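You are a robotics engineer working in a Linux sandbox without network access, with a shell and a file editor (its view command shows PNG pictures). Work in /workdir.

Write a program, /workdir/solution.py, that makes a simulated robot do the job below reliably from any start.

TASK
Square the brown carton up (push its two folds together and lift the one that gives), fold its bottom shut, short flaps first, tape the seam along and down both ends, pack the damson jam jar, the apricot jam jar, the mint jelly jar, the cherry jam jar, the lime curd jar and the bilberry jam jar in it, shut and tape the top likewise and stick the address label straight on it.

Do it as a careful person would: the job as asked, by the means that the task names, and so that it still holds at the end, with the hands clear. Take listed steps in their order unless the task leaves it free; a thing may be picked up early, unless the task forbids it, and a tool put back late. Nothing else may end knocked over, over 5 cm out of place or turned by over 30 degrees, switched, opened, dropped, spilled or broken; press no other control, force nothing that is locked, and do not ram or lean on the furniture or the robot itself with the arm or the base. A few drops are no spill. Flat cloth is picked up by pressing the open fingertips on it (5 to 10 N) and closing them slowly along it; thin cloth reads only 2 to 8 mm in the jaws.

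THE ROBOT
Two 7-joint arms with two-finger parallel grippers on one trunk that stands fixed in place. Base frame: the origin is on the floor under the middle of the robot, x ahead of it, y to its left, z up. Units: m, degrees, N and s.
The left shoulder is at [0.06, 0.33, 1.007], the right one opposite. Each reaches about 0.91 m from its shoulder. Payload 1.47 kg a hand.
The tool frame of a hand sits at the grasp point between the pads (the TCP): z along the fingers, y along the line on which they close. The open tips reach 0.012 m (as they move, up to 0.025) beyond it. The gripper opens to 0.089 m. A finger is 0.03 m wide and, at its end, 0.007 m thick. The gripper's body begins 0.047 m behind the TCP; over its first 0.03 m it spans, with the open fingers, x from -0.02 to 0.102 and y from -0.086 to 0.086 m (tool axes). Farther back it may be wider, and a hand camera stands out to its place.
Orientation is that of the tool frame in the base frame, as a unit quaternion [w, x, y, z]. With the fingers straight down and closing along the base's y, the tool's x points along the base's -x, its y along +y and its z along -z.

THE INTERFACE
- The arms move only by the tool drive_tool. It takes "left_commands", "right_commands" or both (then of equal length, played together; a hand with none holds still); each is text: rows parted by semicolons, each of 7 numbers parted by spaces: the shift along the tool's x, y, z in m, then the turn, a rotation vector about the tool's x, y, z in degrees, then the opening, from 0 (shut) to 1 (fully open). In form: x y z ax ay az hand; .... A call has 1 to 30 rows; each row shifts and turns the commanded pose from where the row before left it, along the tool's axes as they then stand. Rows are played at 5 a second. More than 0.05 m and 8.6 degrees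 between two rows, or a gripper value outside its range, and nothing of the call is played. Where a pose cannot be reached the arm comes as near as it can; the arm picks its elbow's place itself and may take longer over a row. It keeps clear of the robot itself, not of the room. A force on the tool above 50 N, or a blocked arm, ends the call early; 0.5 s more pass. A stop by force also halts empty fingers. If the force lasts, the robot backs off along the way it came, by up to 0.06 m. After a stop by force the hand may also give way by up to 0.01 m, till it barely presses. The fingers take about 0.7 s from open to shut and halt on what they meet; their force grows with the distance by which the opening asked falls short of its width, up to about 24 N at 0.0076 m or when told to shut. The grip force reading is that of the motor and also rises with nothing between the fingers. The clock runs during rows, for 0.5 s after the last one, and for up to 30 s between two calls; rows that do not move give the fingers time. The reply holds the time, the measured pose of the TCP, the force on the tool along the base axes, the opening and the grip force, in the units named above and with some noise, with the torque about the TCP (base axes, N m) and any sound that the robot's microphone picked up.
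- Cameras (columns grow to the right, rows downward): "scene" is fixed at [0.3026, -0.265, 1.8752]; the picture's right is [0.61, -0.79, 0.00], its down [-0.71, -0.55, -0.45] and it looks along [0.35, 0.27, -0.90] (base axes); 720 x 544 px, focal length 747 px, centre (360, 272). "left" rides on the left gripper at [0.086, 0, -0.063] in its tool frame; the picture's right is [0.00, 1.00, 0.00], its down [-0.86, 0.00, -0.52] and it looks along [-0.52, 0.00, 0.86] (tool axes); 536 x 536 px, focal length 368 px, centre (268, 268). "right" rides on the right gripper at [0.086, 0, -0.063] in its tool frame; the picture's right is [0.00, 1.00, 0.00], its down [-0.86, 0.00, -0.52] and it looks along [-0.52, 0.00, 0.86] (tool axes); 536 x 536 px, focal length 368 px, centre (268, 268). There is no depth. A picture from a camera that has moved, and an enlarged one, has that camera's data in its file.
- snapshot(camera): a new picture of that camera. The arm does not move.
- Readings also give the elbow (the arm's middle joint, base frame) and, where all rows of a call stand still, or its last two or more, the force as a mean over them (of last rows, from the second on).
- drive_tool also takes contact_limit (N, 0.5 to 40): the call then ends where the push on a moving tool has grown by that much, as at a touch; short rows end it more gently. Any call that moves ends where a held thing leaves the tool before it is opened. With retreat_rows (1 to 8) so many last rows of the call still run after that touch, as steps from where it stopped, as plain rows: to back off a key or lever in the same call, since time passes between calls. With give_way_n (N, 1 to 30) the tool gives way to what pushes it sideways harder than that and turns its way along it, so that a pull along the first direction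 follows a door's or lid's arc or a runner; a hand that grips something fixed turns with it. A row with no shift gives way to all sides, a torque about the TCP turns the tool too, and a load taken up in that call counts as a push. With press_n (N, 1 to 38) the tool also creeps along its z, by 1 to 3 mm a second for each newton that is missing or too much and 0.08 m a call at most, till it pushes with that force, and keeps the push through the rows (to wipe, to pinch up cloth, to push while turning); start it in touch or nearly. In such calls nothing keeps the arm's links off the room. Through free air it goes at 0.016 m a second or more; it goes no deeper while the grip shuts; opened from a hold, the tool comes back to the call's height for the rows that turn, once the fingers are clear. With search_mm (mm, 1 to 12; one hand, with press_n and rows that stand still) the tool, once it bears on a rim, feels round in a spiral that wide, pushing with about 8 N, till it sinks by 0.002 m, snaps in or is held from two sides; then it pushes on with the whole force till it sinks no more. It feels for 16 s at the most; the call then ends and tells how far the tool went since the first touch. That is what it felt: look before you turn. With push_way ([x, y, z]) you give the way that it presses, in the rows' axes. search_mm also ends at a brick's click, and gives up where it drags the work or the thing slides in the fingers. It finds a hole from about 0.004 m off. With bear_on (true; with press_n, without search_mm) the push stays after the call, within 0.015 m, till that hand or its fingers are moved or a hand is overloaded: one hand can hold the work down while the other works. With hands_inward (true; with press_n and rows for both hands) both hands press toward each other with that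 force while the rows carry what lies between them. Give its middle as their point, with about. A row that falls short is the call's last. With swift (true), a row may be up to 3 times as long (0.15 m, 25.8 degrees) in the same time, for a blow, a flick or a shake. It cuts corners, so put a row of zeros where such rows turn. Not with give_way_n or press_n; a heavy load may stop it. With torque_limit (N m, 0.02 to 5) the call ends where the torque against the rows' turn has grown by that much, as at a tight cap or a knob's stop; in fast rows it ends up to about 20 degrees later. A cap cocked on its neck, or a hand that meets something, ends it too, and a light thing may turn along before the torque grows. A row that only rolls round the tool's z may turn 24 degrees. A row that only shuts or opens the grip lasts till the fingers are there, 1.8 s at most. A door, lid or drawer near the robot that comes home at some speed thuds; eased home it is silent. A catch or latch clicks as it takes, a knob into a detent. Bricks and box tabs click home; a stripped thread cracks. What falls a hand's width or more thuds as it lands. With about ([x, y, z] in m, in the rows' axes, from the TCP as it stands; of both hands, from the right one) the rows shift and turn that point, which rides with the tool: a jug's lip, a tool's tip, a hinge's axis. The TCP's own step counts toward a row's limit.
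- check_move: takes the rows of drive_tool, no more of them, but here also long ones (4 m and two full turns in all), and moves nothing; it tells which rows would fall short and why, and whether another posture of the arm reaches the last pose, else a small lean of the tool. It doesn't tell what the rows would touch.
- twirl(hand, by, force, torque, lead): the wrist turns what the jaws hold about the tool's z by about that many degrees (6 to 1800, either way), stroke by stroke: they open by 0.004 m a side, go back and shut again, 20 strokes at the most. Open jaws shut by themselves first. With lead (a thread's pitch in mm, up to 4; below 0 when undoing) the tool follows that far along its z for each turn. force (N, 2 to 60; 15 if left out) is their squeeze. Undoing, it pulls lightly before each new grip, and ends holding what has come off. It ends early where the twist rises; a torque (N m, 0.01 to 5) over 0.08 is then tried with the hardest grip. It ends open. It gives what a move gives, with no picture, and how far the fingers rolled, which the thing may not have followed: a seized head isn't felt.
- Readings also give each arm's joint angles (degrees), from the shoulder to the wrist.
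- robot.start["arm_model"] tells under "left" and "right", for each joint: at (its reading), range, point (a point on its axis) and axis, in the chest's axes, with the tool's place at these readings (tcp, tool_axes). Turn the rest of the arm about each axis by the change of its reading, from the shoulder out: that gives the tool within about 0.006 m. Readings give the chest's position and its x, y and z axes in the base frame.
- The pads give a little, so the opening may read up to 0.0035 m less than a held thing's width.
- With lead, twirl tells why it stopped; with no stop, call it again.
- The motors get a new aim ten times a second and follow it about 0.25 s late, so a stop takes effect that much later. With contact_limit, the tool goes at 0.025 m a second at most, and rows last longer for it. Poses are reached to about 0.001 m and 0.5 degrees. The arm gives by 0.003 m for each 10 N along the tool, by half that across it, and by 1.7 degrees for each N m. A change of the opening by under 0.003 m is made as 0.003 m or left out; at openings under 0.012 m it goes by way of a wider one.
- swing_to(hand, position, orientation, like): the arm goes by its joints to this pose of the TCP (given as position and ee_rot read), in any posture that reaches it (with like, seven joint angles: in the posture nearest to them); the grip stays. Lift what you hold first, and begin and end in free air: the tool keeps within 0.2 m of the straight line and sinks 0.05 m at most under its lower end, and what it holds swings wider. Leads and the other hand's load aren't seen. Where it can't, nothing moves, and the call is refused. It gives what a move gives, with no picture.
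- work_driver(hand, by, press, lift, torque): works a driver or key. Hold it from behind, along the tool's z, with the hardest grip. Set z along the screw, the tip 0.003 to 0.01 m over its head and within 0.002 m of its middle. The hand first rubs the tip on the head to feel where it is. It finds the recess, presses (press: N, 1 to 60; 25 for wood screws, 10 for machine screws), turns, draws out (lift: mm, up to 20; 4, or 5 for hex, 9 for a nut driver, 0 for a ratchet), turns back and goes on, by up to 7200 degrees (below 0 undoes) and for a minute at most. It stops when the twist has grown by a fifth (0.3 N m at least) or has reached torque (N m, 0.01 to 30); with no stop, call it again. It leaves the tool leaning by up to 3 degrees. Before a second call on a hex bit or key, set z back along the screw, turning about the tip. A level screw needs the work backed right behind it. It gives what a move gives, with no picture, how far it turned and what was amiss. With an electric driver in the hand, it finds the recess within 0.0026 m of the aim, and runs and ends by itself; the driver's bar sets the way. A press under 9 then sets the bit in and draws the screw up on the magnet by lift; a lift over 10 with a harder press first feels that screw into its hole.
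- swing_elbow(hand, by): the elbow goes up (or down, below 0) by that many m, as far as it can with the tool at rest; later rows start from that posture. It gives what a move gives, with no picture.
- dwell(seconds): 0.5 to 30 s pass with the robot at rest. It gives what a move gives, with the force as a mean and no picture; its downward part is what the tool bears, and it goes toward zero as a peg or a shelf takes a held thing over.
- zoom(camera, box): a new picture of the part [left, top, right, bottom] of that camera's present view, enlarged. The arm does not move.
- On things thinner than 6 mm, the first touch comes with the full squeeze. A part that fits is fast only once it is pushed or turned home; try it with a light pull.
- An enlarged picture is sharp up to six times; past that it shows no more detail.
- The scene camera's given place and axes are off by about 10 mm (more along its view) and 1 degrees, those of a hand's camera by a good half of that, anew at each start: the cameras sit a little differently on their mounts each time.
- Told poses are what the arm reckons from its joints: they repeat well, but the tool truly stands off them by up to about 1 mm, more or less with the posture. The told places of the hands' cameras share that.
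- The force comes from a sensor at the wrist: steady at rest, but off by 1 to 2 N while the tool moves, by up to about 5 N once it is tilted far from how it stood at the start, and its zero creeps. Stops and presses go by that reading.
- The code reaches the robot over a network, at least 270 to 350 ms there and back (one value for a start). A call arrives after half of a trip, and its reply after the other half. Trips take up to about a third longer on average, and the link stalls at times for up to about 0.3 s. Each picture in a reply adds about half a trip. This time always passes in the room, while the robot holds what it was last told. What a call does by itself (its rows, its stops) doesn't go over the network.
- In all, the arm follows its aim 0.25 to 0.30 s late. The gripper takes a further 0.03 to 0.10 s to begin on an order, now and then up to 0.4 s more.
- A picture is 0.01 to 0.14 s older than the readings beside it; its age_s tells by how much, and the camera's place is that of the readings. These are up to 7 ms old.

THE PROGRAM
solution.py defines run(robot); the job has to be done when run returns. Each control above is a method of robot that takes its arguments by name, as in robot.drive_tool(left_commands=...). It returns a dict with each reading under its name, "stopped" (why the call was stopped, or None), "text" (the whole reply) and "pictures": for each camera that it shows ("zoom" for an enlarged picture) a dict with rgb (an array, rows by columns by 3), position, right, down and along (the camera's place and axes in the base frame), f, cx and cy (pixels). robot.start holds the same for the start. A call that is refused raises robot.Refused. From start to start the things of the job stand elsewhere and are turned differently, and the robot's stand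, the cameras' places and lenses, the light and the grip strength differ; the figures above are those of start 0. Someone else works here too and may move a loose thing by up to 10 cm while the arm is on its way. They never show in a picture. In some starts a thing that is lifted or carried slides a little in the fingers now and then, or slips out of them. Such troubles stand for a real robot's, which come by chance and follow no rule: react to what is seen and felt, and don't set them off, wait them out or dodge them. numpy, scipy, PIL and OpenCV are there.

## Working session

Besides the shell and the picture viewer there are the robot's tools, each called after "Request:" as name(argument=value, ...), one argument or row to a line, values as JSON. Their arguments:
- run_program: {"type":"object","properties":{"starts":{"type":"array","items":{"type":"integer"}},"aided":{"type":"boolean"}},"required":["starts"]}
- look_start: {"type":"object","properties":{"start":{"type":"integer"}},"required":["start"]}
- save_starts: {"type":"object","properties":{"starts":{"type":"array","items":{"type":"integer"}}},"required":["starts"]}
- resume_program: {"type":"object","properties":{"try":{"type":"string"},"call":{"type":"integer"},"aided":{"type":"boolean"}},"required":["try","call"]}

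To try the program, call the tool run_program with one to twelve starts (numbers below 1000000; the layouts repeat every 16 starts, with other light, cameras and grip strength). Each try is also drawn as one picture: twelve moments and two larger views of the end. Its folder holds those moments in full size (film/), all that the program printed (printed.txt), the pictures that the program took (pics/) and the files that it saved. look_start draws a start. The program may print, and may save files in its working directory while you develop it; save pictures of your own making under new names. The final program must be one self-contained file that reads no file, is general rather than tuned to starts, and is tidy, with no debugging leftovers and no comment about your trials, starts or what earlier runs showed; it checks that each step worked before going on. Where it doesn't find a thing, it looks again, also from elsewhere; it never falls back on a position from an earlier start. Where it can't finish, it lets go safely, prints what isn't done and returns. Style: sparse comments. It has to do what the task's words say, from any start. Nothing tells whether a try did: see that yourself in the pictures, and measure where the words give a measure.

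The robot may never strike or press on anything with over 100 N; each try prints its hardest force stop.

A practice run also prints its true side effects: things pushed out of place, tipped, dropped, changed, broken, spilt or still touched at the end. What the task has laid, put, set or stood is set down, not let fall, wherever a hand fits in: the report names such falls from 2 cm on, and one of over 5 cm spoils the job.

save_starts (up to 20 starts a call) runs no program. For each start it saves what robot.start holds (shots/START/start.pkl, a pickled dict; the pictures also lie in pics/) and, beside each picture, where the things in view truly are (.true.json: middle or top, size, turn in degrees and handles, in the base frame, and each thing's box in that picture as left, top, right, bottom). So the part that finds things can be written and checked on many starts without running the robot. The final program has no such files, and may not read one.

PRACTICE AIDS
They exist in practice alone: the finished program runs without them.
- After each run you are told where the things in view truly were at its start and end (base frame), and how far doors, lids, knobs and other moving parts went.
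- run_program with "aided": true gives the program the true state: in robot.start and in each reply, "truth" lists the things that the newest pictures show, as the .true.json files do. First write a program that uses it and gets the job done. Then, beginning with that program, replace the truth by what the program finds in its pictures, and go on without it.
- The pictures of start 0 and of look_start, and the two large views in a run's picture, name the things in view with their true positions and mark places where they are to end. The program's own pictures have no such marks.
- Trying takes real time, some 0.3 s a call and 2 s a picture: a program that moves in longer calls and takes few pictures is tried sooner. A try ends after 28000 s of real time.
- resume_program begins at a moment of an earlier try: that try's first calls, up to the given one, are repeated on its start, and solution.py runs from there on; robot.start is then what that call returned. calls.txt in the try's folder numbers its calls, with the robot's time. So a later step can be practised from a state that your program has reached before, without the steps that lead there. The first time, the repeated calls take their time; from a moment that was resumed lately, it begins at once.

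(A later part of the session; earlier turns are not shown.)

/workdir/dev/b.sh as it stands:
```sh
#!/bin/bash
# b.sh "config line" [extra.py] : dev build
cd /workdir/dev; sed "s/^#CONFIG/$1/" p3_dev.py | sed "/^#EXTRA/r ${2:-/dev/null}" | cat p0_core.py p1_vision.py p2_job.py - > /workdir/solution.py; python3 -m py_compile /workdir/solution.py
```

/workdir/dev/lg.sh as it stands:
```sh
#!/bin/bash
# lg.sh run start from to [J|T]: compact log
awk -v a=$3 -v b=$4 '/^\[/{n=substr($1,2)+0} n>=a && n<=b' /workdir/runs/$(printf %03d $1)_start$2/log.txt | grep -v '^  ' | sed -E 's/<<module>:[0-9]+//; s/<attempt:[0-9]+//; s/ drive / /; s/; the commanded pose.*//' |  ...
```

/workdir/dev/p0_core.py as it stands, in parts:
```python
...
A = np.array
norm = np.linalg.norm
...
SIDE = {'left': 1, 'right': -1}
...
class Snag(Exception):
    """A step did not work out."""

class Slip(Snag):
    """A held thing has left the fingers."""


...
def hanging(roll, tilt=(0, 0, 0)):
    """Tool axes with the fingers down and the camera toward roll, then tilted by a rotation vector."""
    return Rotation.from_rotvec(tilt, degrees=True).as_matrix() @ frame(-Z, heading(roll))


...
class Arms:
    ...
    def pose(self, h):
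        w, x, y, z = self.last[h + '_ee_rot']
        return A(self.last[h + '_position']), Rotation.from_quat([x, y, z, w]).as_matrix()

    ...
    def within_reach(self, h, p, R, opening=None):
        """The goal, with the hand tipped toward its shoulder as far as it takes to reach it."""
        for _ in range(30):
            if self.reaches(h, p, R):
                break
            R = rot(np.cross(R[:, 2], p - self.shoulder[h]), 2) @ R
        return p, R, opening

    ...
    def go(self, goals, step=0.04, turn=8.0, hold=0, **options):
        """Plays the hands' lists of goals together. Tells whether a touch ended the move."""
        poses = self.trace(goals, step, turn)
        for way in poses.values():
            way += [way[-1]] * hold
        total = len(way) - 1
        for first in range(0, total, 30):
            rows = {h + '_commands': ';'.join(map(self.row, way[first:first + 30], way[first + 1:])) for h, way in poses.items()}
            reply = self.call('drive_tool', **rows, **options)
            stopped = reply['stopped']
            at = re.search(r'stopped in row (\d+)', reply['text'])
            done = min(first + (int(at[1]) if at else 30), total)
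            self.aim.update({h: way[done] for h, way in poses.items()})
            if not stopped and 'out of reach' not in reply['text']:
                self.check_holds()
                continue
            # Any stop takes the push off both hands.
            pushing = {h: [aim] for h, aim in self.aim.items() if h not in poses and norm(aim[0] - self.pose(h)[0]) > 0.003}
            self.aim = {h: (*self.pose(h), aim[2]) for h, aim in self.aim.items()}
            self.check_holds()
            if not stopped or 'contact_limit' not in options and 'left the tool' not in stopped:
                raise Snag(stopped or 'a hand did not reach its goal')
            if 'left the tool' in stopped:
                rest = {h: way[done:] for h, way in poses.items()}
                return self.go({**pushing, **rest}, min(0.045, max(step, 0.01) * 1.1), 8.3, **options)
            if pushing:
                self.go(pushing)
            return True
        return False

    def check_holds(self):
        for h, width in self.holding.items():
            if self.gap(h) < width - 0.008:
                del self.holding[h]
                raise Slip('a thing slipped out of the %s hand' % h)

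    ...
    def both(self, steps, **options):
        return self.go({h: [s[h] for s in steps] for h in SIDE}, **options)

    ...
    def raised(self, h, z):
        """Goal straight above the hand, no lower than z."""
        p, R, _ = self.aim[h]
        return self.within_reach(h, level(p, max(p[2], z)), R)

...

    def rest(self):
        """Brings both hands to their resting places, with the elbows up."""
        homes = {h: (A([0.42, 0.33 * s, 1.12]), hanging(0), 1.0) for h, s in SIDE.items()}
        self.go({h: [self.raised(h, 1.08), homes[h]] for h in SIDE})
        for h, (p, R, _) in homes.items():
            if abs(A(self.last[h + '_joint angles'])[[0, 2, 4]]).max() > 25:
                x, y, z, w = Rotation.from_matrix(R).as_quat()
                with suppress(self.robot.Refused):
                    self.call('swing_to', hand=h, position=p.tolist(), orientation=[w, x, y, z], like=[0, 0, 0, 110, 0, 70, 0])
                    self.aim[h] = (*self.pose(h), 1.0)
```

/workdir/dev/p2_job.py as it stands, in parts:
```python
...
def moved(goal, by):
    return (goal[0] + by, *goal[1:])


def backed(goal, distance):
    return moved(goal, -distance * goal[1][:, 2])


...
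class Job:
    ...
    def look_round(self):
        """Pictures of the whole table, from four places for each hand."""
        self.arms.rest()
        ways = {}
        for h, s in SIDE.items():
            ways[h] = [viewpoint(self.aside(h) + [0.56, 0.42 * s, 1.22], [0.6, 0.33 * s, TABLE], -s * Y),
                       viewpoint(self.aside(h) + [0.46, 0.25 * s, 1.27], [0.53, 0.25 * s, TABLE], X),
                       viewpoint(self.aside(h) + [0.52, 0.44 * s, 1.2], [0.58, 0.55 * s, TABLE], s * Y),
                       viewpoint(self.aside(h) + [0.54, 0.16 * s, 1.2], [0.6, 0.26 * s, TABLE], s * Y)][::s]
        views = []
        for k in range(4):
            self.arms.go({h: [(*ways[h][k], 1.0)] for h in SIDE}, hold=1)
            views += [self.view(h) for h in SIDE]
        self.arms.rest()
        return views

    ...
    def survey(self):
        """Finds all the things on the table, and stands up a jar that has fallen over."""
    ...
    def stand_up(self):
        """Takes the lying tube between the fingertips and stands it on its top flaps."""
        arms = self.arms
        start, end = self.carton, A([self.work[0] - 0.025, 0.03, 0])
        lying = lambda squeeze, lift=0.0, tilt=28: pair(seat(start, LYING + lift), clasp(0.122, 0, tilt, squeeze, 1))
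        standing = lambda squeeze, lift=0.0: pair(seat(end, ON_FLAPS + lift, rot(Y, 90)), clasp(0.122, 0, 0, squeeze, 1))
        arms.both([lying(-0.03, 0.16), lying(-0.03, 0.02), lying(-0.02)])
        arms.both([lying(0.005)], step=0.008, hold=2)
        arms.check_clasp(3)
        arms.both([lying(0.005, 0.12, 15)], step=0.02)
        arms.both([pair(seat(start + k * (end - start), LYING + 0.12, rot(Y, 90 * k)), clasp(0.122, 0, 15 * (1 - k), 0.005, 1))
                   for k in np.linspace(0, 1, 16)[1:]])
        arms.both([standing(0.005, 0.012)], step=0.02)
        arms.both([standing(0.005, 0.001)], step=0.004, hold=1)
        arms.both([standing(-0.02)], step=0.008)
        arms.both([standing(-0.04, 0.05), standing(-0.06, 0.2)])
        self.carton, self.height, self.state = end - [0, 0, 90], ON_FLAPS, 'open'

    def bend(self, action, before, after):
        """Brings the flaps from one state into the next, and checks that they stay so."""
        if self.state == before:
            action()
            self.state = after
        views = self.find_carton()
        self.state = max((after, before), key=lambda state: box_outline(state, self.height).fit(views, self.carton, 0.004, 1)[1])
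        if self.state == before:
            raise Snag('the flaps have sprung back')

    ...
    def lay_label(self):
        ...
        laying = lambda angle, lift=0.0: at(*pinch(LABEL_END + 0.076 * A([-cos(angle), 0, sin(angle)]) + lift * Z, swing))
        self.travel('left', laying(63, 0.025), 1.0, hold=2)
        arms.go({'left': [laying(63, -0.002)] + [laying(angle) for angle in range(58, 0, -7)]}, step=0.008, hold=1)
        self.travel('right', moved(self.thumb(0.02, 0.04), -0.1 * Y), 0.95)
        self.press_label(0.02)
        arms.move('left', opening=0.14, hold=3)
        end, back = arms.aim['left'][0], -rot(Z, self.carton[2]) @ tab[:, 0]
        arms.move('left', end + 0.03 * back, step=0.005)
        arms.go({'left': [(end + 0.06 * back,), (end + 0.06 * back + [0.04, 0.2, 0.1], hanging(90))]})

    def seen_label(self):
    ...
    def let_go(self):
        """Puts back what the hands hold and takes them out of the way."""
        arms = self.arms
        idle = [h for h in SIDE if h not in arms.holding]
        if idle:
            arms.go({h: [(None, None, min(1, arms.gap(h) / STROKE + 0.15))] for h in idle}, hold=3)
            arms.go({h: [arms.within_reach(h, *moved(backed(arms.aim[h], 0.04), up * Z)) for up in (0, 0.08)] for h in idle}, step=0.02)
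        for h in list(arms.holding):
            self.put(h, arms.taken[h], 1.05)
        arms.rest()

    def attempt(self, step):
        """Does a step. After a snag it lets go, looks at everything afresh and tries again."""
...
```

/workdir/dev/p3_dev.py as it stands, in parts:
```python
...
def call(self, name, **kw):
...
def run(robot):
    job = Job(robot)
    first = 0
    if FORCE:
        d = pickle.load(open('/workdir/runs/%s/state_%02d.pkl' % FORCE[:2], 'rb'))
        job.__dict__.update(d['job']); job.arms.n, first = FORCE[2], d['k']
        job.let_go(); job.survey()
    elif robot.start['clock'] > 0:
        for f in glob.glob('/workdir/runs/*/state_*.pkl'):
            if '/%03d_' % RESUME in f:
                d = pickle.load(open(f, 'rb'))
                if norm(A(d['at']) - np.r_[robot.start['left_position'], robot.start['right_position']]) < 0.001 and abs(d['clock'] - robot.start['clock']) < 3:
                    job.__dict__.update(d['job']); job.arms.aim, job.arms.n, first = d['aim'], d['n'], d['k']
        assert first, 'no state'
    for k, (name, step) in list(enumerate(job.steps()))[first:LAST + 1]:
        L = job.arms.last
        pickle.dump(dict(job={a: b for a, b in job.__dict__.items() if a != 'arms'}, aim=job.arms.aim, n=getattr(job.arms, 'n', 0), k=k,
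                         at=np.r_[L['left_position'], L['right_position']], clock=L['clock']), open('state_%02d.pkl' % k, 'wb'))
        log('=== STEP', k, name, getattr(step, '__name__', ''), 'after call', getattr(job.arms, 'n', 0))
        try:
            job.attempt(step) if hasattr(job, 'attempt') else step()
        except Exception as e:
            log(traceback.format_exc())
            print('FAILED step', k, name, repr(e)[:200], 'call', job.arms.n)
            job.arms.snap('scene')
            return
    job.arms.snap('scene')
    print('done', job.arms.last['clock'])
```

```bash
cd /workdir/dev; for s in 109 112; do ./lg.sh 56 $s 1 999 J | grep "fold:\|lay_label\|seen_label\|rest:.*tape" | grep -v "snaps" | sed -E 's/ F\([^)]*\) o=[0-9.]*//g; s/<bend:[0-9]*//; s/<stick_label:[0-9]*//' | cut -c1-170; echo; done | head -90
```

```text
[127 t=307] fold:1384 | L 0.662 0.004 0.985 J(-3 27 34 94 6 35 -91) | R 0.391 0.063 0.992 J(-27 -54 83 136 13 23 57) 
[128 t=311] fold:1386 | L 0.560 0.033 0.934 J(-6 24 34 99 10 57 -85) | R 0.477 0.041 0.948 J(-48 -50 95 135 12 8 54) 
[129 t=318] fold:1390 | R 0.522 -0.023 0.968 J(66 4 -44 128 83 44 -25) 
[130 t=319] fold:1390 | R 0.523 -0.021 0.963 J(66 5 -44 128 85 44 -26) 
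[131 t=324] fold:1392 | L 0.578 0.177 0.976 J(-24 26 24 95 42 82 -30) | R 0.524 -0.018 0.949 J(66 7 -44 128 88 45 -29) 
[132 t=328] fold:1394 | L 0.542 0.047 0.949 J(-14 24 30 106 49 66 -28) 
[133 t=332] fold:1395 | L 0.573 0.162 1.080 J(-23 21 25 87 44 91 -20) | R 0.492 -0.137 1.082 J(56 -25 -43 133 45 46 0) 
[137 t=344] rest:263<tape:1452 | L 0.420 0.329 1.120 J(-57 -32 40 112 20 93 -20) | R 0.420 -0.333 1.119 J(19 -23 -15 113 -5 89 5) 
[138 t=346] swing rest:268<tape:1452 | L 0.420 0.330 1.121 J(0 -22 -0 113 0 89 0) 
[180 t=450] rest:263<tape:1478 | L 0.420 0.330 1.119 J(12 -22 -9 114 -4 88 4) | R 0.421 -0.331 1.121 J(106 41 -133 111 29 98 -30) 
[181 t=454] swing rest:268<tape:1478 | R 0.420 -0.330 1.121 J(-0 -22 0 113 0 88 0) 
[290 t=741] fold:1384 | L 0.667 -0.001 0.902 J(167 -41 -134 97 -15 27 -82) | R 0.397 0.068 0.907 J(-36 -53 96 137 -1 16 77) 
[291 t=745] fold:1386 | L 0.568 0.030 0.850 J(161 -40 -129 102 -11 47 -76) | R 0.483 0.045 0.867 J(-58 -55 106 134 -2 2 75) 
[292 t=752] fold:1390 | R 0.528 -0.024 0.884 J(129 -59 -109 133 -51 1 64) 
[293 t=753] fold:1390 | R 0.528 -0.021 0.878 J(130 -59 -110 132 -51 0 64) 
[294 t=758] fold:1392 | L 0.588 0.175 0.893 J(143 -42 -135 96 26 70 -27) | R 0.529 -0.018 0.865 J(132 -59 -113 132 -51 -2 63) 
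[295 t=762] fold:1394 | L 0.548 0.045 0.864 J(152 -42 -131 106 32 52 -26) 
[296 t=765] fold:1395 | L 0.583 0.160 0.999 J(141 -33 -131 92 30 78 -20) | R 0.492 -0.134 0.999 J(95 -70 -79 142 -42 29 57) 
[300 t=778] rest:263<tape:1452 | L 0.420 0.329 1.120 J(94 51 -131 110 37 105 -38) | R 0.420 -0.330 1.121 J(71 -39 -46 111 -28 97 29) 
[301 t=782] swing rest:268<tape:1452 | L 0.420 0.330 1.120 J(0 -22 0 113 -0 88 0) 
[302 t=784] swing rest:268<tape:1452 | R 0.420 -0.330 1.119 J(-0 -22 0 113 0 88 -0) 
[345 t=887] rest:263<tape:1478 | L 0.420 0.330 1.119 J(14 -22 -10 113 -4 89 4) | R 0.427 -0.330 1.123 J(19 -20 -15 111 -5 90 5) 
[349 t=898] rest:263<lay_label:1498 | L 0.420 0.331 1.119 J(12 -22 -9 114 -4 88 4) | R 0.428 -0.329 1.123 J(18 -20 -14 110 -5 90 5) 
[350 t=901] look_down:967<lay_label:1499 | L 0.611 0.403 0.976 J(11 -1 -19 129 10 21 -16) 
[352 t=907] travel:1126<lay_label:1515 | L 0.554 0.360 0.849 J(-106 -46 114 156 7 -39 140) 
[353 t=909] lay_label:1516 | L 0.600 0.380 0.839 J(-118 -49 119 146 3 -38 140) 
[354 t=911] lay_label:1517 | L 0.600 0.380 0.840 J(-118 -48 119 146 2 -38 140) 
[355 t=916] lay_label:1518 | L 0.535 0.351 1.010 J(-55 -36 60 158 7 -9 121) 
[356 t=919] travel:1126<lay_label:1521 | L 0.536 0.058 0.961 J(-64 -24 95 148 -2 -25 120) 
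[357 t=924] lay_label:1522 | L 0.496 0.070 0.871 J(-78 -36 115 155 1 -42 129) 
[358 t=928] travel:1126<lay_label:1523 | R 0.588 -0.063 0.910 J(26 19 -4 106 24 46 23) 
[359 t=930] press_label:1490<lay_label:1524 | R 0.586 0.036 0.875 J(34 29 -3 97 23 42 32) 
[360 t=932] press_label:1491<lay_label:1524 | R 0.587 0.037 0.870 J(34 30 -3 97 24 42 32) TOUCH
[361 t=933] press_label:1493<lay_label:1524 | R 0.587 0.036 0.869 J(34 30 -3 97 24 41 31) 
[362 t=935] lay_label:1525 | L 0.496 0.070 0.871 J(-79 -36 115 155 1 -42 129) 
[363 t=938] lay_label:1527 | L 0.471 0.077 0.887 J(-68 -32 108 160 5 -40 125) 
[364 t=940] lay_label:1528 | L 0.487 0.285 1.003 J(7 -9 -1 120 -0 68 96) 
[374 t=959] rest:263<seen_label:1533 | L 0.420 0.330 1.120 J(14 -23 -11 114 -4 88 4) | R 0.419 -0.332 1.119 J(26 -24 -20 114 -8 89 8) 
[375 t=961] swing rest:268<seen_label:1533 | R 0.421 -0.330 1.120 J(1 -22 -1 114 -0 88 0) 
[376 t=964] look_down:967<seen_label:1534 | L 0.511 0.053 1.046 J(18 -8 18 122 -23 42 51) 
[378 t=967] rest:263<seen_label:1535 | L 0.419 0.330 1.120 J(14 -23 -11 114 -4 89 4) | R 0.420 -0.331 1.120 J(1 -22 -1 114 -0 88 1) 

[130 t=318] fold:1384 | L 0.709 0.004 0.985 J(-2 37 34 80 -1 41 -88) | R 0.436 0.063 0.989 J(-36 -52 87 133 11 19 56) 
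[131 t=322] fold:1386 | L 0.606 0.032 0.933 J(-6 33 35 87 4 61 -83) | R 0.523 0.039 0.946 J(-59 -49 100 129 10 5 53) 
[132 t=329] fold:1390 | R 0.567 -0.022 0.967 J(58 13 -40 119 84 50 -24) 
[133 t=330] fold:1390 | R 0.568 -0.020 0.962 J(57 14 -40 119 85 50 -24) 
[134 t=335] fold:1392 | L 0.623 0.178 0.975 J(-22 36 26 82 38 83 -25) | R 0.570 -0.017 0.949 J(57 16 -39 118 88 50 -27) 
[135 t=339] fold:1394 | L 0.588 0.046 0.949 J(-14 32 32 94 43 66 -23) | R 0.570 -0.019 0.948 J(56 15 -39 119 87 50 -27) 
[136 t=342] fold:1395 | L 0.619 0.162 1.082 J(-22 32 29 73 39 91 -15) | R 0.537 -0.136 1.082 J(54 -12 -45 124 54 53 -6) 
[140 t=354] rest:263<tape:1452 | L 0.421 0.330 1.120 J(-62 -34 43 112 23 94 -23) | R 0.419 -0.331 1.119 J(11 -23 -9 114 -3 88 4) 
[141 t=356] swing rest:268<tape:1452 | L 0.420 0.330 1.119 J(0 -22 0 113 0 88 0) 
[184 t=460] rest:263<tape:1478 | L 0.419 0.329 1.120 J(-5 -22 4 114 2 88 -1) | R 0.419 -0.331 1.119 J(34 -25 -25 114 -11 90 11) 
[185 t=462] swing rest:268<tape:1478 | R 0.420 -0.330 1.120 J(0 -22 -0 114 -0 88 0) 
[381 t=953] fold:1384 | L 0.711 0.003 0.902 J(170 -48 -135 84 -19 32 -81) | R 0.438 0.066 0.905 J(-44 -56 100 135 12 10 63) 
[382 t=957] fold:1386 | L 0.609 0.032 0.851 J(164 -47 -130 91 -15 52 -74) | R 0.523 0.044 0.866 J(-66 -56 111 129 11 -2 60) 
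[383 t=964] fold:1390 | R 0.570 -0.023 0.883 J(30 44 -29 100 -85 -64 140) 
[384 t=965] fold:1390 | R 0.571 -0.021 0.878 J(30 45 -28 100 -84 -64 139) 
[385 t=971] fold:1392 | L 0.626 0.177 0.892 J(146 -48 -136 86 23 71 -24) | R 0.571 -0.017 0.865 J(30 46 -28 100 -83 -64 138) 
[386 t=974] fold:1394 | L 0.591 0.046 0.865 J(154 -48 -132 97 27 54 -21) 
[387 t=977] fold:1395 | L 0.621 0.161 0.998 J(144 -41 -131 83 26 78 -16) | R 0.537 -0.134 0.997 J(27 28 -38 106 -101 -74 147) 
[391 t=989] rest:263<tape:1452 | L 0.420 0.329 1.120 J(89 55 -131 109 41 108 -42) | R 0.419 -0.330 1.119 J(33 9 -40 83 -174 -90 174) 
[392 t=993] swing rest:268<tape:1452 | L 0.420 0.330 1.121 J(-0 -22 0 113 -0 89 0) 
[393 t=1000] swing rest:268<tape:1452 | R 0.420 -0.330 1.121 J(0 -22 -0 114 0 88 0) 
[437 t=1106] rest:263<tape:1478 | L 0.420 0.330 1.118 J(-16 -23 13 114 5 88 -5) | R 0.421 -0.329 1.121 J(10 -22 -8 113 -3 89 3) 
[441 t=1117] rest:263<lay_label:1498 | L 0.420 0.331 1.119 J(-15 -23 11 114 4 88 -4) | R 0.422 -0.331 1.121 J(11 -22 -9 113 -3 89 3) 
[442 t=1120] look_down:967<lay_label:1499 | L 0.617 0.421 0.976 J(-15 1 6 127 13 22 -21) 
[444 t=1124] travel:1126<lay_label:1515 | L 0.550 0.407 0.850 J(-10 5 0 143 175 26 -86) 
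[445 t=1126] lay_label:1516 | L 0.601 0.413 0.838 J(-9 15 0 132 175 25 -87) 
[446 t=1129] lay_label:1517 | L 0.601 0.413 0.839 J(-9 14 0 132 175 25 -87) 
[447 t=1133] lay_label:1518 | L 0.531 0.405 1.010 J(-7 -16 1 136 160 -2 -68) 
[448 t=1137] travel:1126<lay_label:1521 | L 0.576 0.059 0.961 J(-77 -29 108 117 154 1 -31) 
[449 t=1142] lay_label:1522 | L 0.536 0.070 0.871 J(-68 -49 106 130 160 16 -18) 
[450 t=1146] travel:1126<lay_label:1523 | R 0.628 -0.062 0.911 J(19 25 2 97 21 48 23) 
[451 t=1148] press_label:1490<lay_label:1524 | R 0.628 0.037 0.876 J(27 36 3 87 18 44 33) 
[452 t=1150] press_label:1491<lay_label:1524 | R 0.628 0.037 0.869 J(27 36 3 88 18 44 33) TOUCH
[453 t=1151] press_label:1493<lay_label:1524 | R 0.628 0.037 0.869 J(27 36 3 88 18 44 33) 
[454 t=1153] lay_label:1525 | L 0.536 0.069 0.871 J(-68 -49 106 130 160 16 -17) 
[455 t=1155] lay_label:1527 | L 0.511 0.076 0.886 J(-61 -46 100 135 159 14 -18) 
[456 t=1158] lay_label:1528 | L 0.527 0.282 1.002 J(-28 44 68 72 140 -88 -56) 
[466 t=1178] rest:263<seen_label:1533 | L 0.420 0.331 1.119 J(-30 9 36 82 175 -90 -175) | R 0.419 -0.329 1.120 J(15 -22 -11 113 -4 89 5) 
[467 t=1184] swing rest:268<seen_label:1533 | L 0.420 0.330 1.120 J(-1 -22 0 113 0 88 -0) 
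[468 t=1187] look_down:967<seen_label:1534 | L 0.550 0.053 1.046 J(5 -2 29 116 -24 42 48) 
[470 t=1190] rest:263<seen_label:1535 | L 0.420 0.330 1.120 J(-1 -22 1 114 1 88 -0) | R 0.420 -0.329 1.121 J(15 -22 -11 113 -4 89 5) 
```

```bash
cd /workdir/dev; python3 - <<'EOF'
s = open('p0_core.py').read()
s = s.replace('''class Slip(Snag):
    """A held thing has left the fingers."""''', '''class Short(Snag):
    """An arm could not follow its way to the end."""''').replace("raise Slip(", "raise Snag(")
s = s.replace('''            if not stopped or 'contact_limit' not in options and 'left the tool' not in stopped:
                raise Snag(stopped or 'a hand did not reach its goal')
''', '''            if not stopped:
                raise Short('a hand did not reach its goal')
''').replace('''            if pushing:
                self.go(pushing)''', '''            if 'contact_limit' not in options:
                raise Snag(stopped)
            if pushing:
                self.go(pushing)''')
old = s[s.index("    def rest(self):"):]
s = s.replace(old, '''    def rest(self):
        """Brings both hands to their resting places, and unwinds the arms."""
        homes = {h: (A([0.42, 0.33 * s, 1.12]), hanging(0), 1.0) for h, s in SIDE.items()}
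        away = lambda h: norm(self.aim[h][0] - homes[h][0]) > 0.003 or self.aim[h][2] < 1
        for hands in (SIDE, ['left'], ['right']):
            if any(map(away, hands)):
                with suppress(Short):
                    self.go({h: [self.raised(h, 1.08), homes[h]] for h in hands})
        for h, (p, R, _) in homes.items():
            if away(h) or abs(A(self.last[h + '_joint angles'])[[0, 2, 4]]).max() > 25:
                x, y, z, w = Rotation.from_matrix(R).as_quat()
                with suppress(self.robot.Refused):
                    self.call('swing_to', hand=h, position=p.tolist(), orientation=[w, x, y, z], like=[0, 0, 0, 110, 0, 70, 0])
                    self.aim[h] = (*self.pose(h), self.aim[h][2])
''')
open('p0_core.py', 'w').write(s)
s = open('p2_job.py').read()
s = s.replace('''        arms.go({'left': [(end + 0.06 * back,), (end + 0.06 * back + [0.04, 0.2, 0.1], hanging(90))]})
''', '''        with suppress(Short):
            arms.go({'left': [(end + 0.06 * back,), (end + 0.06 * back + [0.04, 0.2, 0.1], hanging(90))]})
''')
s = s.replace('''            arms.go({h: [arms.within_reach(h, *moved(backed(arms.aim[h], 0.04), up * Z)) for up in (0, 0.08)] for h in idle}, step=0.02)
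''', '''            with suppress(Short):
                arms.go({h: [arms.within_reach(h, *moved(backed(arms.aim[h], 0.04), up * Z)) for up in (0, 0.08)] for h in idle}, step=0.02)
''')
s = s.replace('''        if self.state == before:
            action()''', '''        if self.state == before:
            self.arms.rest()
            action()''')
s = s.replace('''        arms.both([lying(-0.03, 0.16), lying(-0.03, 0.02), lying(-0.02)])''', '''        arms.rest()
        arms.both([lying(-0.03, 0.16), lying(-0.03, 0.02), lying(-0.02)])''')
open('p2_job.py', 'w').write(s)
EOF
grep -n "def go" -A36 p0_core.py | tail -22; ./lg.sh 56 109 182 196 J | grep -v "snaps\|CARTON\|VISION" | sed -E 's/ F\([^)]*\) o=[0-9.]*//g' | cut -c1-190; ./b.sh "LAST=99; FORCE=('056_start115', 20, 358)"; sed -i 's/        job.let_go(); job.survey()/        job.let_go(); job.survey(); job.steps = (lambda S: lambda: S)([(n, (lambda f: lambda: (setattr(job, "retries", job.retries or 1), f()))(f)) if k == first else (n, f) for k, (n, f) in enumerate(job.steps())])/' p3_dev.py;  ./b.sh "LAST=99; FORCE=('056_start115', 20, 358)"
```

```text
203-                continue
204-            # Any stop takes the push off both hands.
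205-            pushing = {h: [aim] for h, aim in self.aim.items() if h not in poses and norm(aim[0] - self.pose(h)[0]) > 0.003}
206-            self.aim = {h: (*self.pose(h), aim[2]) for h, aim in self.aim.items()}
207-            self.check_holds()
208-            if not stopped:
209-                raise Short('a hand did not reach its goal')
210-            if 'left the tool' in stopped:
211-                rest = {h: way[done:] for h, way in poses.items()}
212-                return self.go({**pushing, **rest}, min(0.045, max(step, 0.01) * 1.1), 8.3, **options)
213-            if 'contact_limit' not in options:
214-                raise Snag(stopped)
215-            if pushing:
216-                self.go(pushing)
217-            return True
218-        return False
219-
220-    def check_holds(self):
221-        for h, width in self.holding.items():
222-            if self.gap(h) < width - 0.008:
223-                del self.holding[h]
224-                raise Snag('a thing slipped out of the %s hand' % h)
[182 t=458] look_at_carton:973<find_carton:979 | L 0.455 0.224 1.074 J(51 -52 -51 153 47 33 -99) | R 0.455 -0.193 1.074 J(38 -39 -37 152 68 42 -110) 
=== STEP 8 turn the carton over turn_over after call 184
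[185 t=467] turn_over:1407 | L 0.592 0.148 0.870 J(42 45 -54 98 78 95 43) | R 0.534 -0.119 0.871 J(24 13 -15 129 77 50 52) 
[186 t=469] turn_over:1408 | L 0.589 0.129 0.871 J(44 44 -53 99 79 92 44) | R 0.540 -0.100 0.871 J(26 14 -14 127 79 48 54) 
[187 t=471] turn_over:1410 | L 0.589 0.129 0.955 J(46 36 -58 96 74 96 52) | R 0.540 -0.100 0.954 J(26 4 -14 126 67 50 68) 
[188 t=478] turn_over:1411 | L 0.586 0.124 0.955 J(49 42 -64 93 78 103 -130) | R 0.526 -0.102 0.954 J(35 0 -22 131 70 46 -112) 
[189 t=480] turn_over:1412 | L 0.586 0.123 0.842 J(46 52 -58 96 84 98 -140) | R 0.526 -0.103 0.841 J(33 15 -20 131 88 46 -132) 
[190 t=482] turn_over:1413 | L 0.587 0.123 0.830 J(45 53 -57 96 84 97 -140) | R 0.527 -0.103 0.829 J(35 18 -23 131 91 48 -135) 
[191 t=484] turn_over:1414 | L 0.591 0.141 0.828 J(43 53 -56 95 84 98 -142) | R 0.519 -0.121 0.828 J(34 16 -24 133 89 49 -136) 
[192 t=486] turn_over:1415 | L 0.604 0.190 1.014 J(38 42 -65 82 75 113 -128) | R 0.506 -0.170 1.014 J(31 -12 -27 133 55 54 -104) 
=== STEP 9 turn the carton over find_carton after call 192
[193 t=489] look_at_carton:973<find_carton:979 | L 0.451 0.219 0.990 J(106 34 -127 155 97 96 -132) | R 0.451 -0.199 0.991 J(30 -25 -36 155 83 52 -131) 
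=== STEP 10 turn the carton over  after call 195
[196 t=498] spread_flaps:1367<bend:1351 | L 0.584 0.092 0.988 J(102 67 -103 116 82 67 -38) | R 0.533 -0.074 0.989 J(12 8 21 106 -12 60 54) 
```

Request:
resume_program(
  try="056_start115",
  call=358,
  aided=true,
)

```text
start 115: the program crashed; ended at 955 s after 27 calls; force stops 0; side effects: none; picture: runs/057_start115/film.png
truly, at the start (base frame, m): brown carton middle [0.555, -0.065, 0.742], turned -90.0 degrees; damson jam jar middle [0.733, 0.048, 0.772], turned -86.0 degrees; brown carton inside top [0.51, -0.065, 0.828], turned -90.0 degrees; apricot jam jar middle [0.571, 0.103, 0.772], turned 75.0 degrees; mint jelly jar middle [0.493, 0.134, 0.772], turned 113.0 degrees; cherry jam jar middle [0.45, -0.416, 0.772], turned -138.0 degrees; lime curd jar middle [0.56, -0.412, 0.772], turned -71.0 degrees; bilberry jam jar middle [0.691, -0.43, 0.772], turned 1.0 degrees; address label middle [0.58, 0.235, 0.816], turned -90.0 degrees; brown carton back bottom flap middle [0.461, -0.235, 0.752], turned to 0.0 degrees (shut 90.0, open 0.0); brown carton back wall middle [0.555, -0.235, 0.752], turned to 178.0 degrees (shut 90.0, open 0.0); brown carton front bottom flap middle [0.461, -0.065, 0.742], turned to 0.0 degrees (shut 90.0, open 0.0); brown carton left bottom flap middle [0.465, -0.03, 0.749], turned to 0.0 degrees (shut 90.0, open 0.0); brown carton left wall middle [0.555, -0.03, 0.749], turned to 2.0 degrees (shut 90.0, open 0.0); label feeder middle [0.606, 0.235, 0.777], turned -90.0 degrees; brown carton back top flap middle [0.649, -0.235, 0.752], turned to 0.0 degrees (shut 90.0, open 0.0)
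truly, at the end (base frame, m): brown carton middle [0.531, -0.072, 0.792], turned 165.0 degrees; address label middle [0.553, 0.054, 0.845], turned -106.0 degrees; brown carton front top flap middle [0.542, -0.03, 0.843], turned to 90.1 degrees (shut 90.0, open 0.0); brown carton right top flap middle [0.48, 0.031, 0.839], turned to 89.8 degrees (shut 90.0, open 0.0); brown carton back top flap middle [0.57, 0.053, 0.843], turned to 90.1 degrees (shut 90.0, open 0.0); label feeder middle [0.606, 0.235, 0.777], turned -90.0 degrees; brown carton right wall middle [0.439, 0.044, 0.792], turned to 91.8 degrees (shut 90.0, open 0.0); brown carton back wall middle [0.582, 0.094, 0.792], turned to 88.2 degrees (shut 90.0, open 0.0); brown carton left top flap middle [0.633, -0.008, 0.839], turned to 89.8 degrees (shut 90.0, open 0.0); brown carton left wall middle [0.674, -0.021, 0.792], turned to 91.8 degrees (shut 90.0, open 0.0); red tape gun middle [0.579, -0.534, 0.769], turned 0.0 degrees
truly, parts that move: brown carton back bottom flap turns from 90 (shut) to 0 (open) degrees: 0 at the start, -33.2 to 90.3 on the way, 90 at the end; brown carton back wall turns from 90 (shut) to 0 (open) degrees: 178 at the start, 45 to 178 on the way, 88.2 at the end; brown carton front bottom flap turns from 90 (shut) to 0 (open) degrees: 0 at the start, -33.6 to 90.3 on the way, 90 at the end; brown carton left bottom flap turns from 90 (shut) to 0 (open) degrees: 0 at the start, 0 to 94.7 on the way, 89.7 at the end; brown carton left wall turns from 90 (shut) to 0 (open) degrees: 2 at the start, 2 to 135 on the way, 91.8 at the end; brown carton back top flap turns from 90 (shut) to 0 (open) degrees: 0 at the start, -33.1 to 90.3 on the way, 90.1 at the end; brown carton front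 top flap turns from 90 (shut) to 0 (open) degrees: 0 at the start, -33.2 to 90.3 on the way, 90.1 at the end; brown carton left top flap turns from 90 (shut) to 0 (open) degrees: 0 at the start, -1.3 to 94.9 on the way, 89.8 at the end
Traceback (most recent call last):
  File "solution.py", line 1726, in run
    pickle.dump(dict(job={a: b for a, b in job.__dict__.items() if a != 'arms'}, aim=job.arms.aim, n=getattr(job.arms, 'n', 0), k=k,
    ~~~~~~~~~~~^^^^^^^^^^^^^^^^^^^^^^^^^^^^^^^^^^^^^^^^^^^^^^^^^^^^^^^^^^^^^^^^^^^^^^^^^^^^^^^^^^^^^^^^^^^^^^^^^^^^^^^^^^^^^^^^^^^^^
AttributeError: Can't get local object 'run.<locals>.<lambda>.<locals>.<lambda>'
```

```bash
cd /workdir/dev; ./lg.sh 57 115 358 368 J | grep -v "snaps\|CARTON" | sed -E 's/ F\([^)]*\) o=[0-9.]*//g' | cut -c1-220; grep VISION ../runs/057_start115/log.txt
python3 - <<'EOF'
s = open('p3_dev.py').read()
old = s[s.index("        job.let_go(); job.survey()"):s.index("    elif robot.start['clock'] > 0:")]
s = s.replace(old, '')
s = s.replace("            job.attempt(step) if hasattr(job, 'attempt') else step()", """            def forced():
                if not job.retries: raise Snag('forced')
                step()
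            job.attempt(forced if FORCE and k == first else step)""")
open('p3_dev.py', 'w').write(s)
EOF
./b.sh "LAST=99; FORCE=('056_start115', 20, 358)"
```

```text
[359 t=904] let_go:1567 | L 0.477 0.238 0.983 J(-160 -11 174 99 176 -60 -74) | R 0.586 0.038 0.870 J(20 30 13 99 12 37 38) 
[360 t=906] let_go:1569 | L 0.469 0.237 1.102 J(-156 -11 170 80 176 -79 -76) | R 0.582 0.025 0.986 J(19 20 13 93 12 52 40) 
[361 t=908] rest:269<let_go:1572 | L 0.462 0.244 1.103 J(-157 -10 171 82 176 -79 -84) | R 0.555 -0.034 1.085 J(16 10 12 89 11 69 37) left hand out of reach, approached as far as the arm can: row 5 (row 5: joint 3, 
SNAG ('a hand did not reach its goal',) go 209
[362 t=910] rest:269<let_go:1572 | L 0.455 0.256 1.106 J(-158 -9 170 82 176 -80 -96) left hand out of reach, approached as far as the arm can: row 3 (row 3: joint 3, 5 at its end (1 is at the shoulder); short by 0.004 m 
SNAG ('a hand did not reach its goal',) go 209
[363 t=913] rest:269<let_go:1572 | R 0.419 -0.329 1.120 J(4 -22 -3 114 -1 88 1) 
[364] swing_to ['let_go:1572', 'rest:274'] REFUSED it found no way there; nothing moved
[365 t=915] rest:269<look_round:955 | L 0.450 0.265 1.107 J(-158 -8 170 83 176 -82 -105) | R 0.419 -0.329 1.120 J(4 -22 -3 114 -1 88 1) left hand out of reach, approached as far as the arm can: row 3 (row 3: joint
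SNAG ('a hand did not reach its goal',) go 209
[366 t=916] rest:269<look_round:955 | L 0.443 0.273 1.108 J(-159 -7 169 84 176 -82 -114) left hand out of reach, approached as far as the arm can: row 3 (row 3: joint 3, 5 at its end (1 is at the shoulder); short by 0.00
SNAG ('a hand did not reach its goal',) go 209
[367 t=924] swing rest:274<look_round:955 | L 0.420 0.330 1.119 J(-0 -22 0 113 0 88 -0) 
[368 t=927] look_round:964<survey:1064 | L 0.569 0.443 1.117 J(-13 20 -23 74 45 107 -122) | R 0.554 -0.141 1.096 J(23 27 23 68 -47 112 131) 
VISION find_gun [ 0.72  -0.579  0.   ]
VISION find_label [  0.552   0.039 -20.445   0.696]
```

Request:
resume_program(
  try="056_start115",
  call=358,
  aided=true,
)

```text
start 115: the program ran to its end; ended at 1003 s after 46 calls; force stops 0; side effects: none; picture: runs/058_start115/film.png
truly, at the start (base frame, m): brown carton middle [0.555, -0.065, 0.742], turned -90.0 degrees; damson jam jar middle [0.733, 0.048, 0.772], turned -86.0 degrees; brown carton inside top [0.51, -0.065, 0.828], turned -90.0 degrees; apricot jam jar middle [0.571, 0.103, 0.772], turned 75.0 degrees; mint jelly jar middle [0.493, 0.134, 0.772], turned 113.0 degrees; cherry jam jar middle [0.45, -0.416, 0.772], turned -138.0 degrees; lime curd jar middle [0.56, -0.412, 0.772], turned -71.0 degrees; bilberry jam jar middle [0.691, -0.43, 0.772], turned 1.0 degrees; address label middle [0.58, 0.235, 0.816], turned -90.0 degrees; brown carton back bottom flap middle [0.461, -0.235, 0.752], turned to 0.0 degrees (shut 90.0, open 0.0); brown carton back wall middle [0.555, -0.235, 0.752], turned to 178.0 degrees (shut 90.0, open 0.0); brown carton front bottom flap middle [0.461, -0.065, 0.742], turned to 0.0 degrees (shut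 90.0, open 0.0); brown carton left bottom flap middle [0.465, -0.03, 0.749], turned to 0.0 degrees (shut 90.0, open 0.0); brown carton left wall middle [0.555, -0.03, 0.749], turned to 2.0 degrees (shut 90.0, open 0.0); label feeder middle [0.606, 0.235, 0.777], turned -90.0 degrees; brown carton back top flap middle [0.649, -0.235, 0.752], turned to 0.0 degrees (shut 90.0, open 0.0)
truly, at the end (base frame, m): brown carton middle [0.531, -0.072, 0.792], turned 165.0 degrees; address label middle [0.553, 0.054, 0.845], turned -106.0 degrees; label feeder middle [0.606, 0.235, 0.777], turned -90.0 degrees; brown carton right top flap middle [0.48, 0.031, 0.839], turned to 89.8 degrees (shut 90.0, open 0.0); brown carton back top flap middle [0.57, 0.053, 0.843], turned to 90.1 degrees (shut 90.0, open 0.0); brown carton front top flap middle [0.542, -0.03, 0.843], turned to 90.1 degrees (shut 90.0, open 0.0); brown carton back wall middle [0.582, 0.094, 0.792], turned to 88.2 degrees (shut 90.0, open 0.0); brown carton right wall middle [0.439, 0.044, 0.792], turned to 91.8 degrees (shut 90.0, open 0.0); red tape gun middle [0.579, -0.534, 0.769], turned 0.0 degrees
truly, parts that move: brown carton back bottom flap turns from 90 (shut) to 0 (open) degrees: 0 at the start, 0 to 0 on the way, 0 at the end; brown carton back wall turns from 90 (shut) to 0 (open) degrees: 178 at the start, 88.2 to 178 on the way, 88.2 at the end; brown carton front bottom flap turns from 90 (shut) to 0 (open) degrees: 0 at the start, 0 to 0 on the way, 0 at the end; brown carton left bottom flap turns from 90 (shut) to 0 (open) degrees: 0 at the start, 0 to 0 on the way, 0 at the end; brown carton left wall turns from 90 (shut) to 0 (open) degrees: 2 at the start, 2 to 91.8 on the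 way, 91.8 at the end; brown carton back top flap turns from 90 (shut) to 0 (open) degrees: 0 at the start, 0 to 90.1 on the way, 90.1 at the end; brown carton left top flap turns from 90 (shut) to 0 (open) degrees: 89.8 at the start, 89.8 to 89.8 on the way, 89.8 at the end; brown carton front top flap turns from 90 (shut) to 0 (open) degrees: 90.1 at the start, 90.1 to 90.1 on the way, 90.1 at the end
At 902 s: forced.
done 1002.4
```

```bash
cd /workdir; ls; ls dev; wc -l dev/p*.py
```

```text
__pycache__
dev
pics
runs
shots
solution.py
start0
tmp
b.sh
cal.py
cdata.py
dbg.py
e1.py
e2.py
fake.py
jl.py
kin.py
last.sh
layouts.py
lg.sh
lib0.py
lib1.py
ly.py
ly2.py
ly3.py
ly4.py
mk.sh
off.py
p0_core.py
p0_core.v3
p0_core.v4
p0_core.v5
p1_vision.py
p1_vision.v3
p1_vision.v4
p1_vision.v5
p2_job.py
p2_job.v1
p2_job.v2
p2_job.v3
p2_job.v4
p2_job.v5
p3_dev.py
p4_run.py
sheet.py
slides.py
t1.py
t2.py
t3.py
t4.py
t5.py
t6.py
t7.py
t8.py
t9.py
top.py
vis.py
x1.py
x2.py
x3.py
x4.py
x5.py
  275 dev/p0_core.py
  428 dev/p1_vision.py
  894 dev/p2_job.py
  142 dev/p3_dev.py
   14 dev/p4_run.py
 1753 total
```

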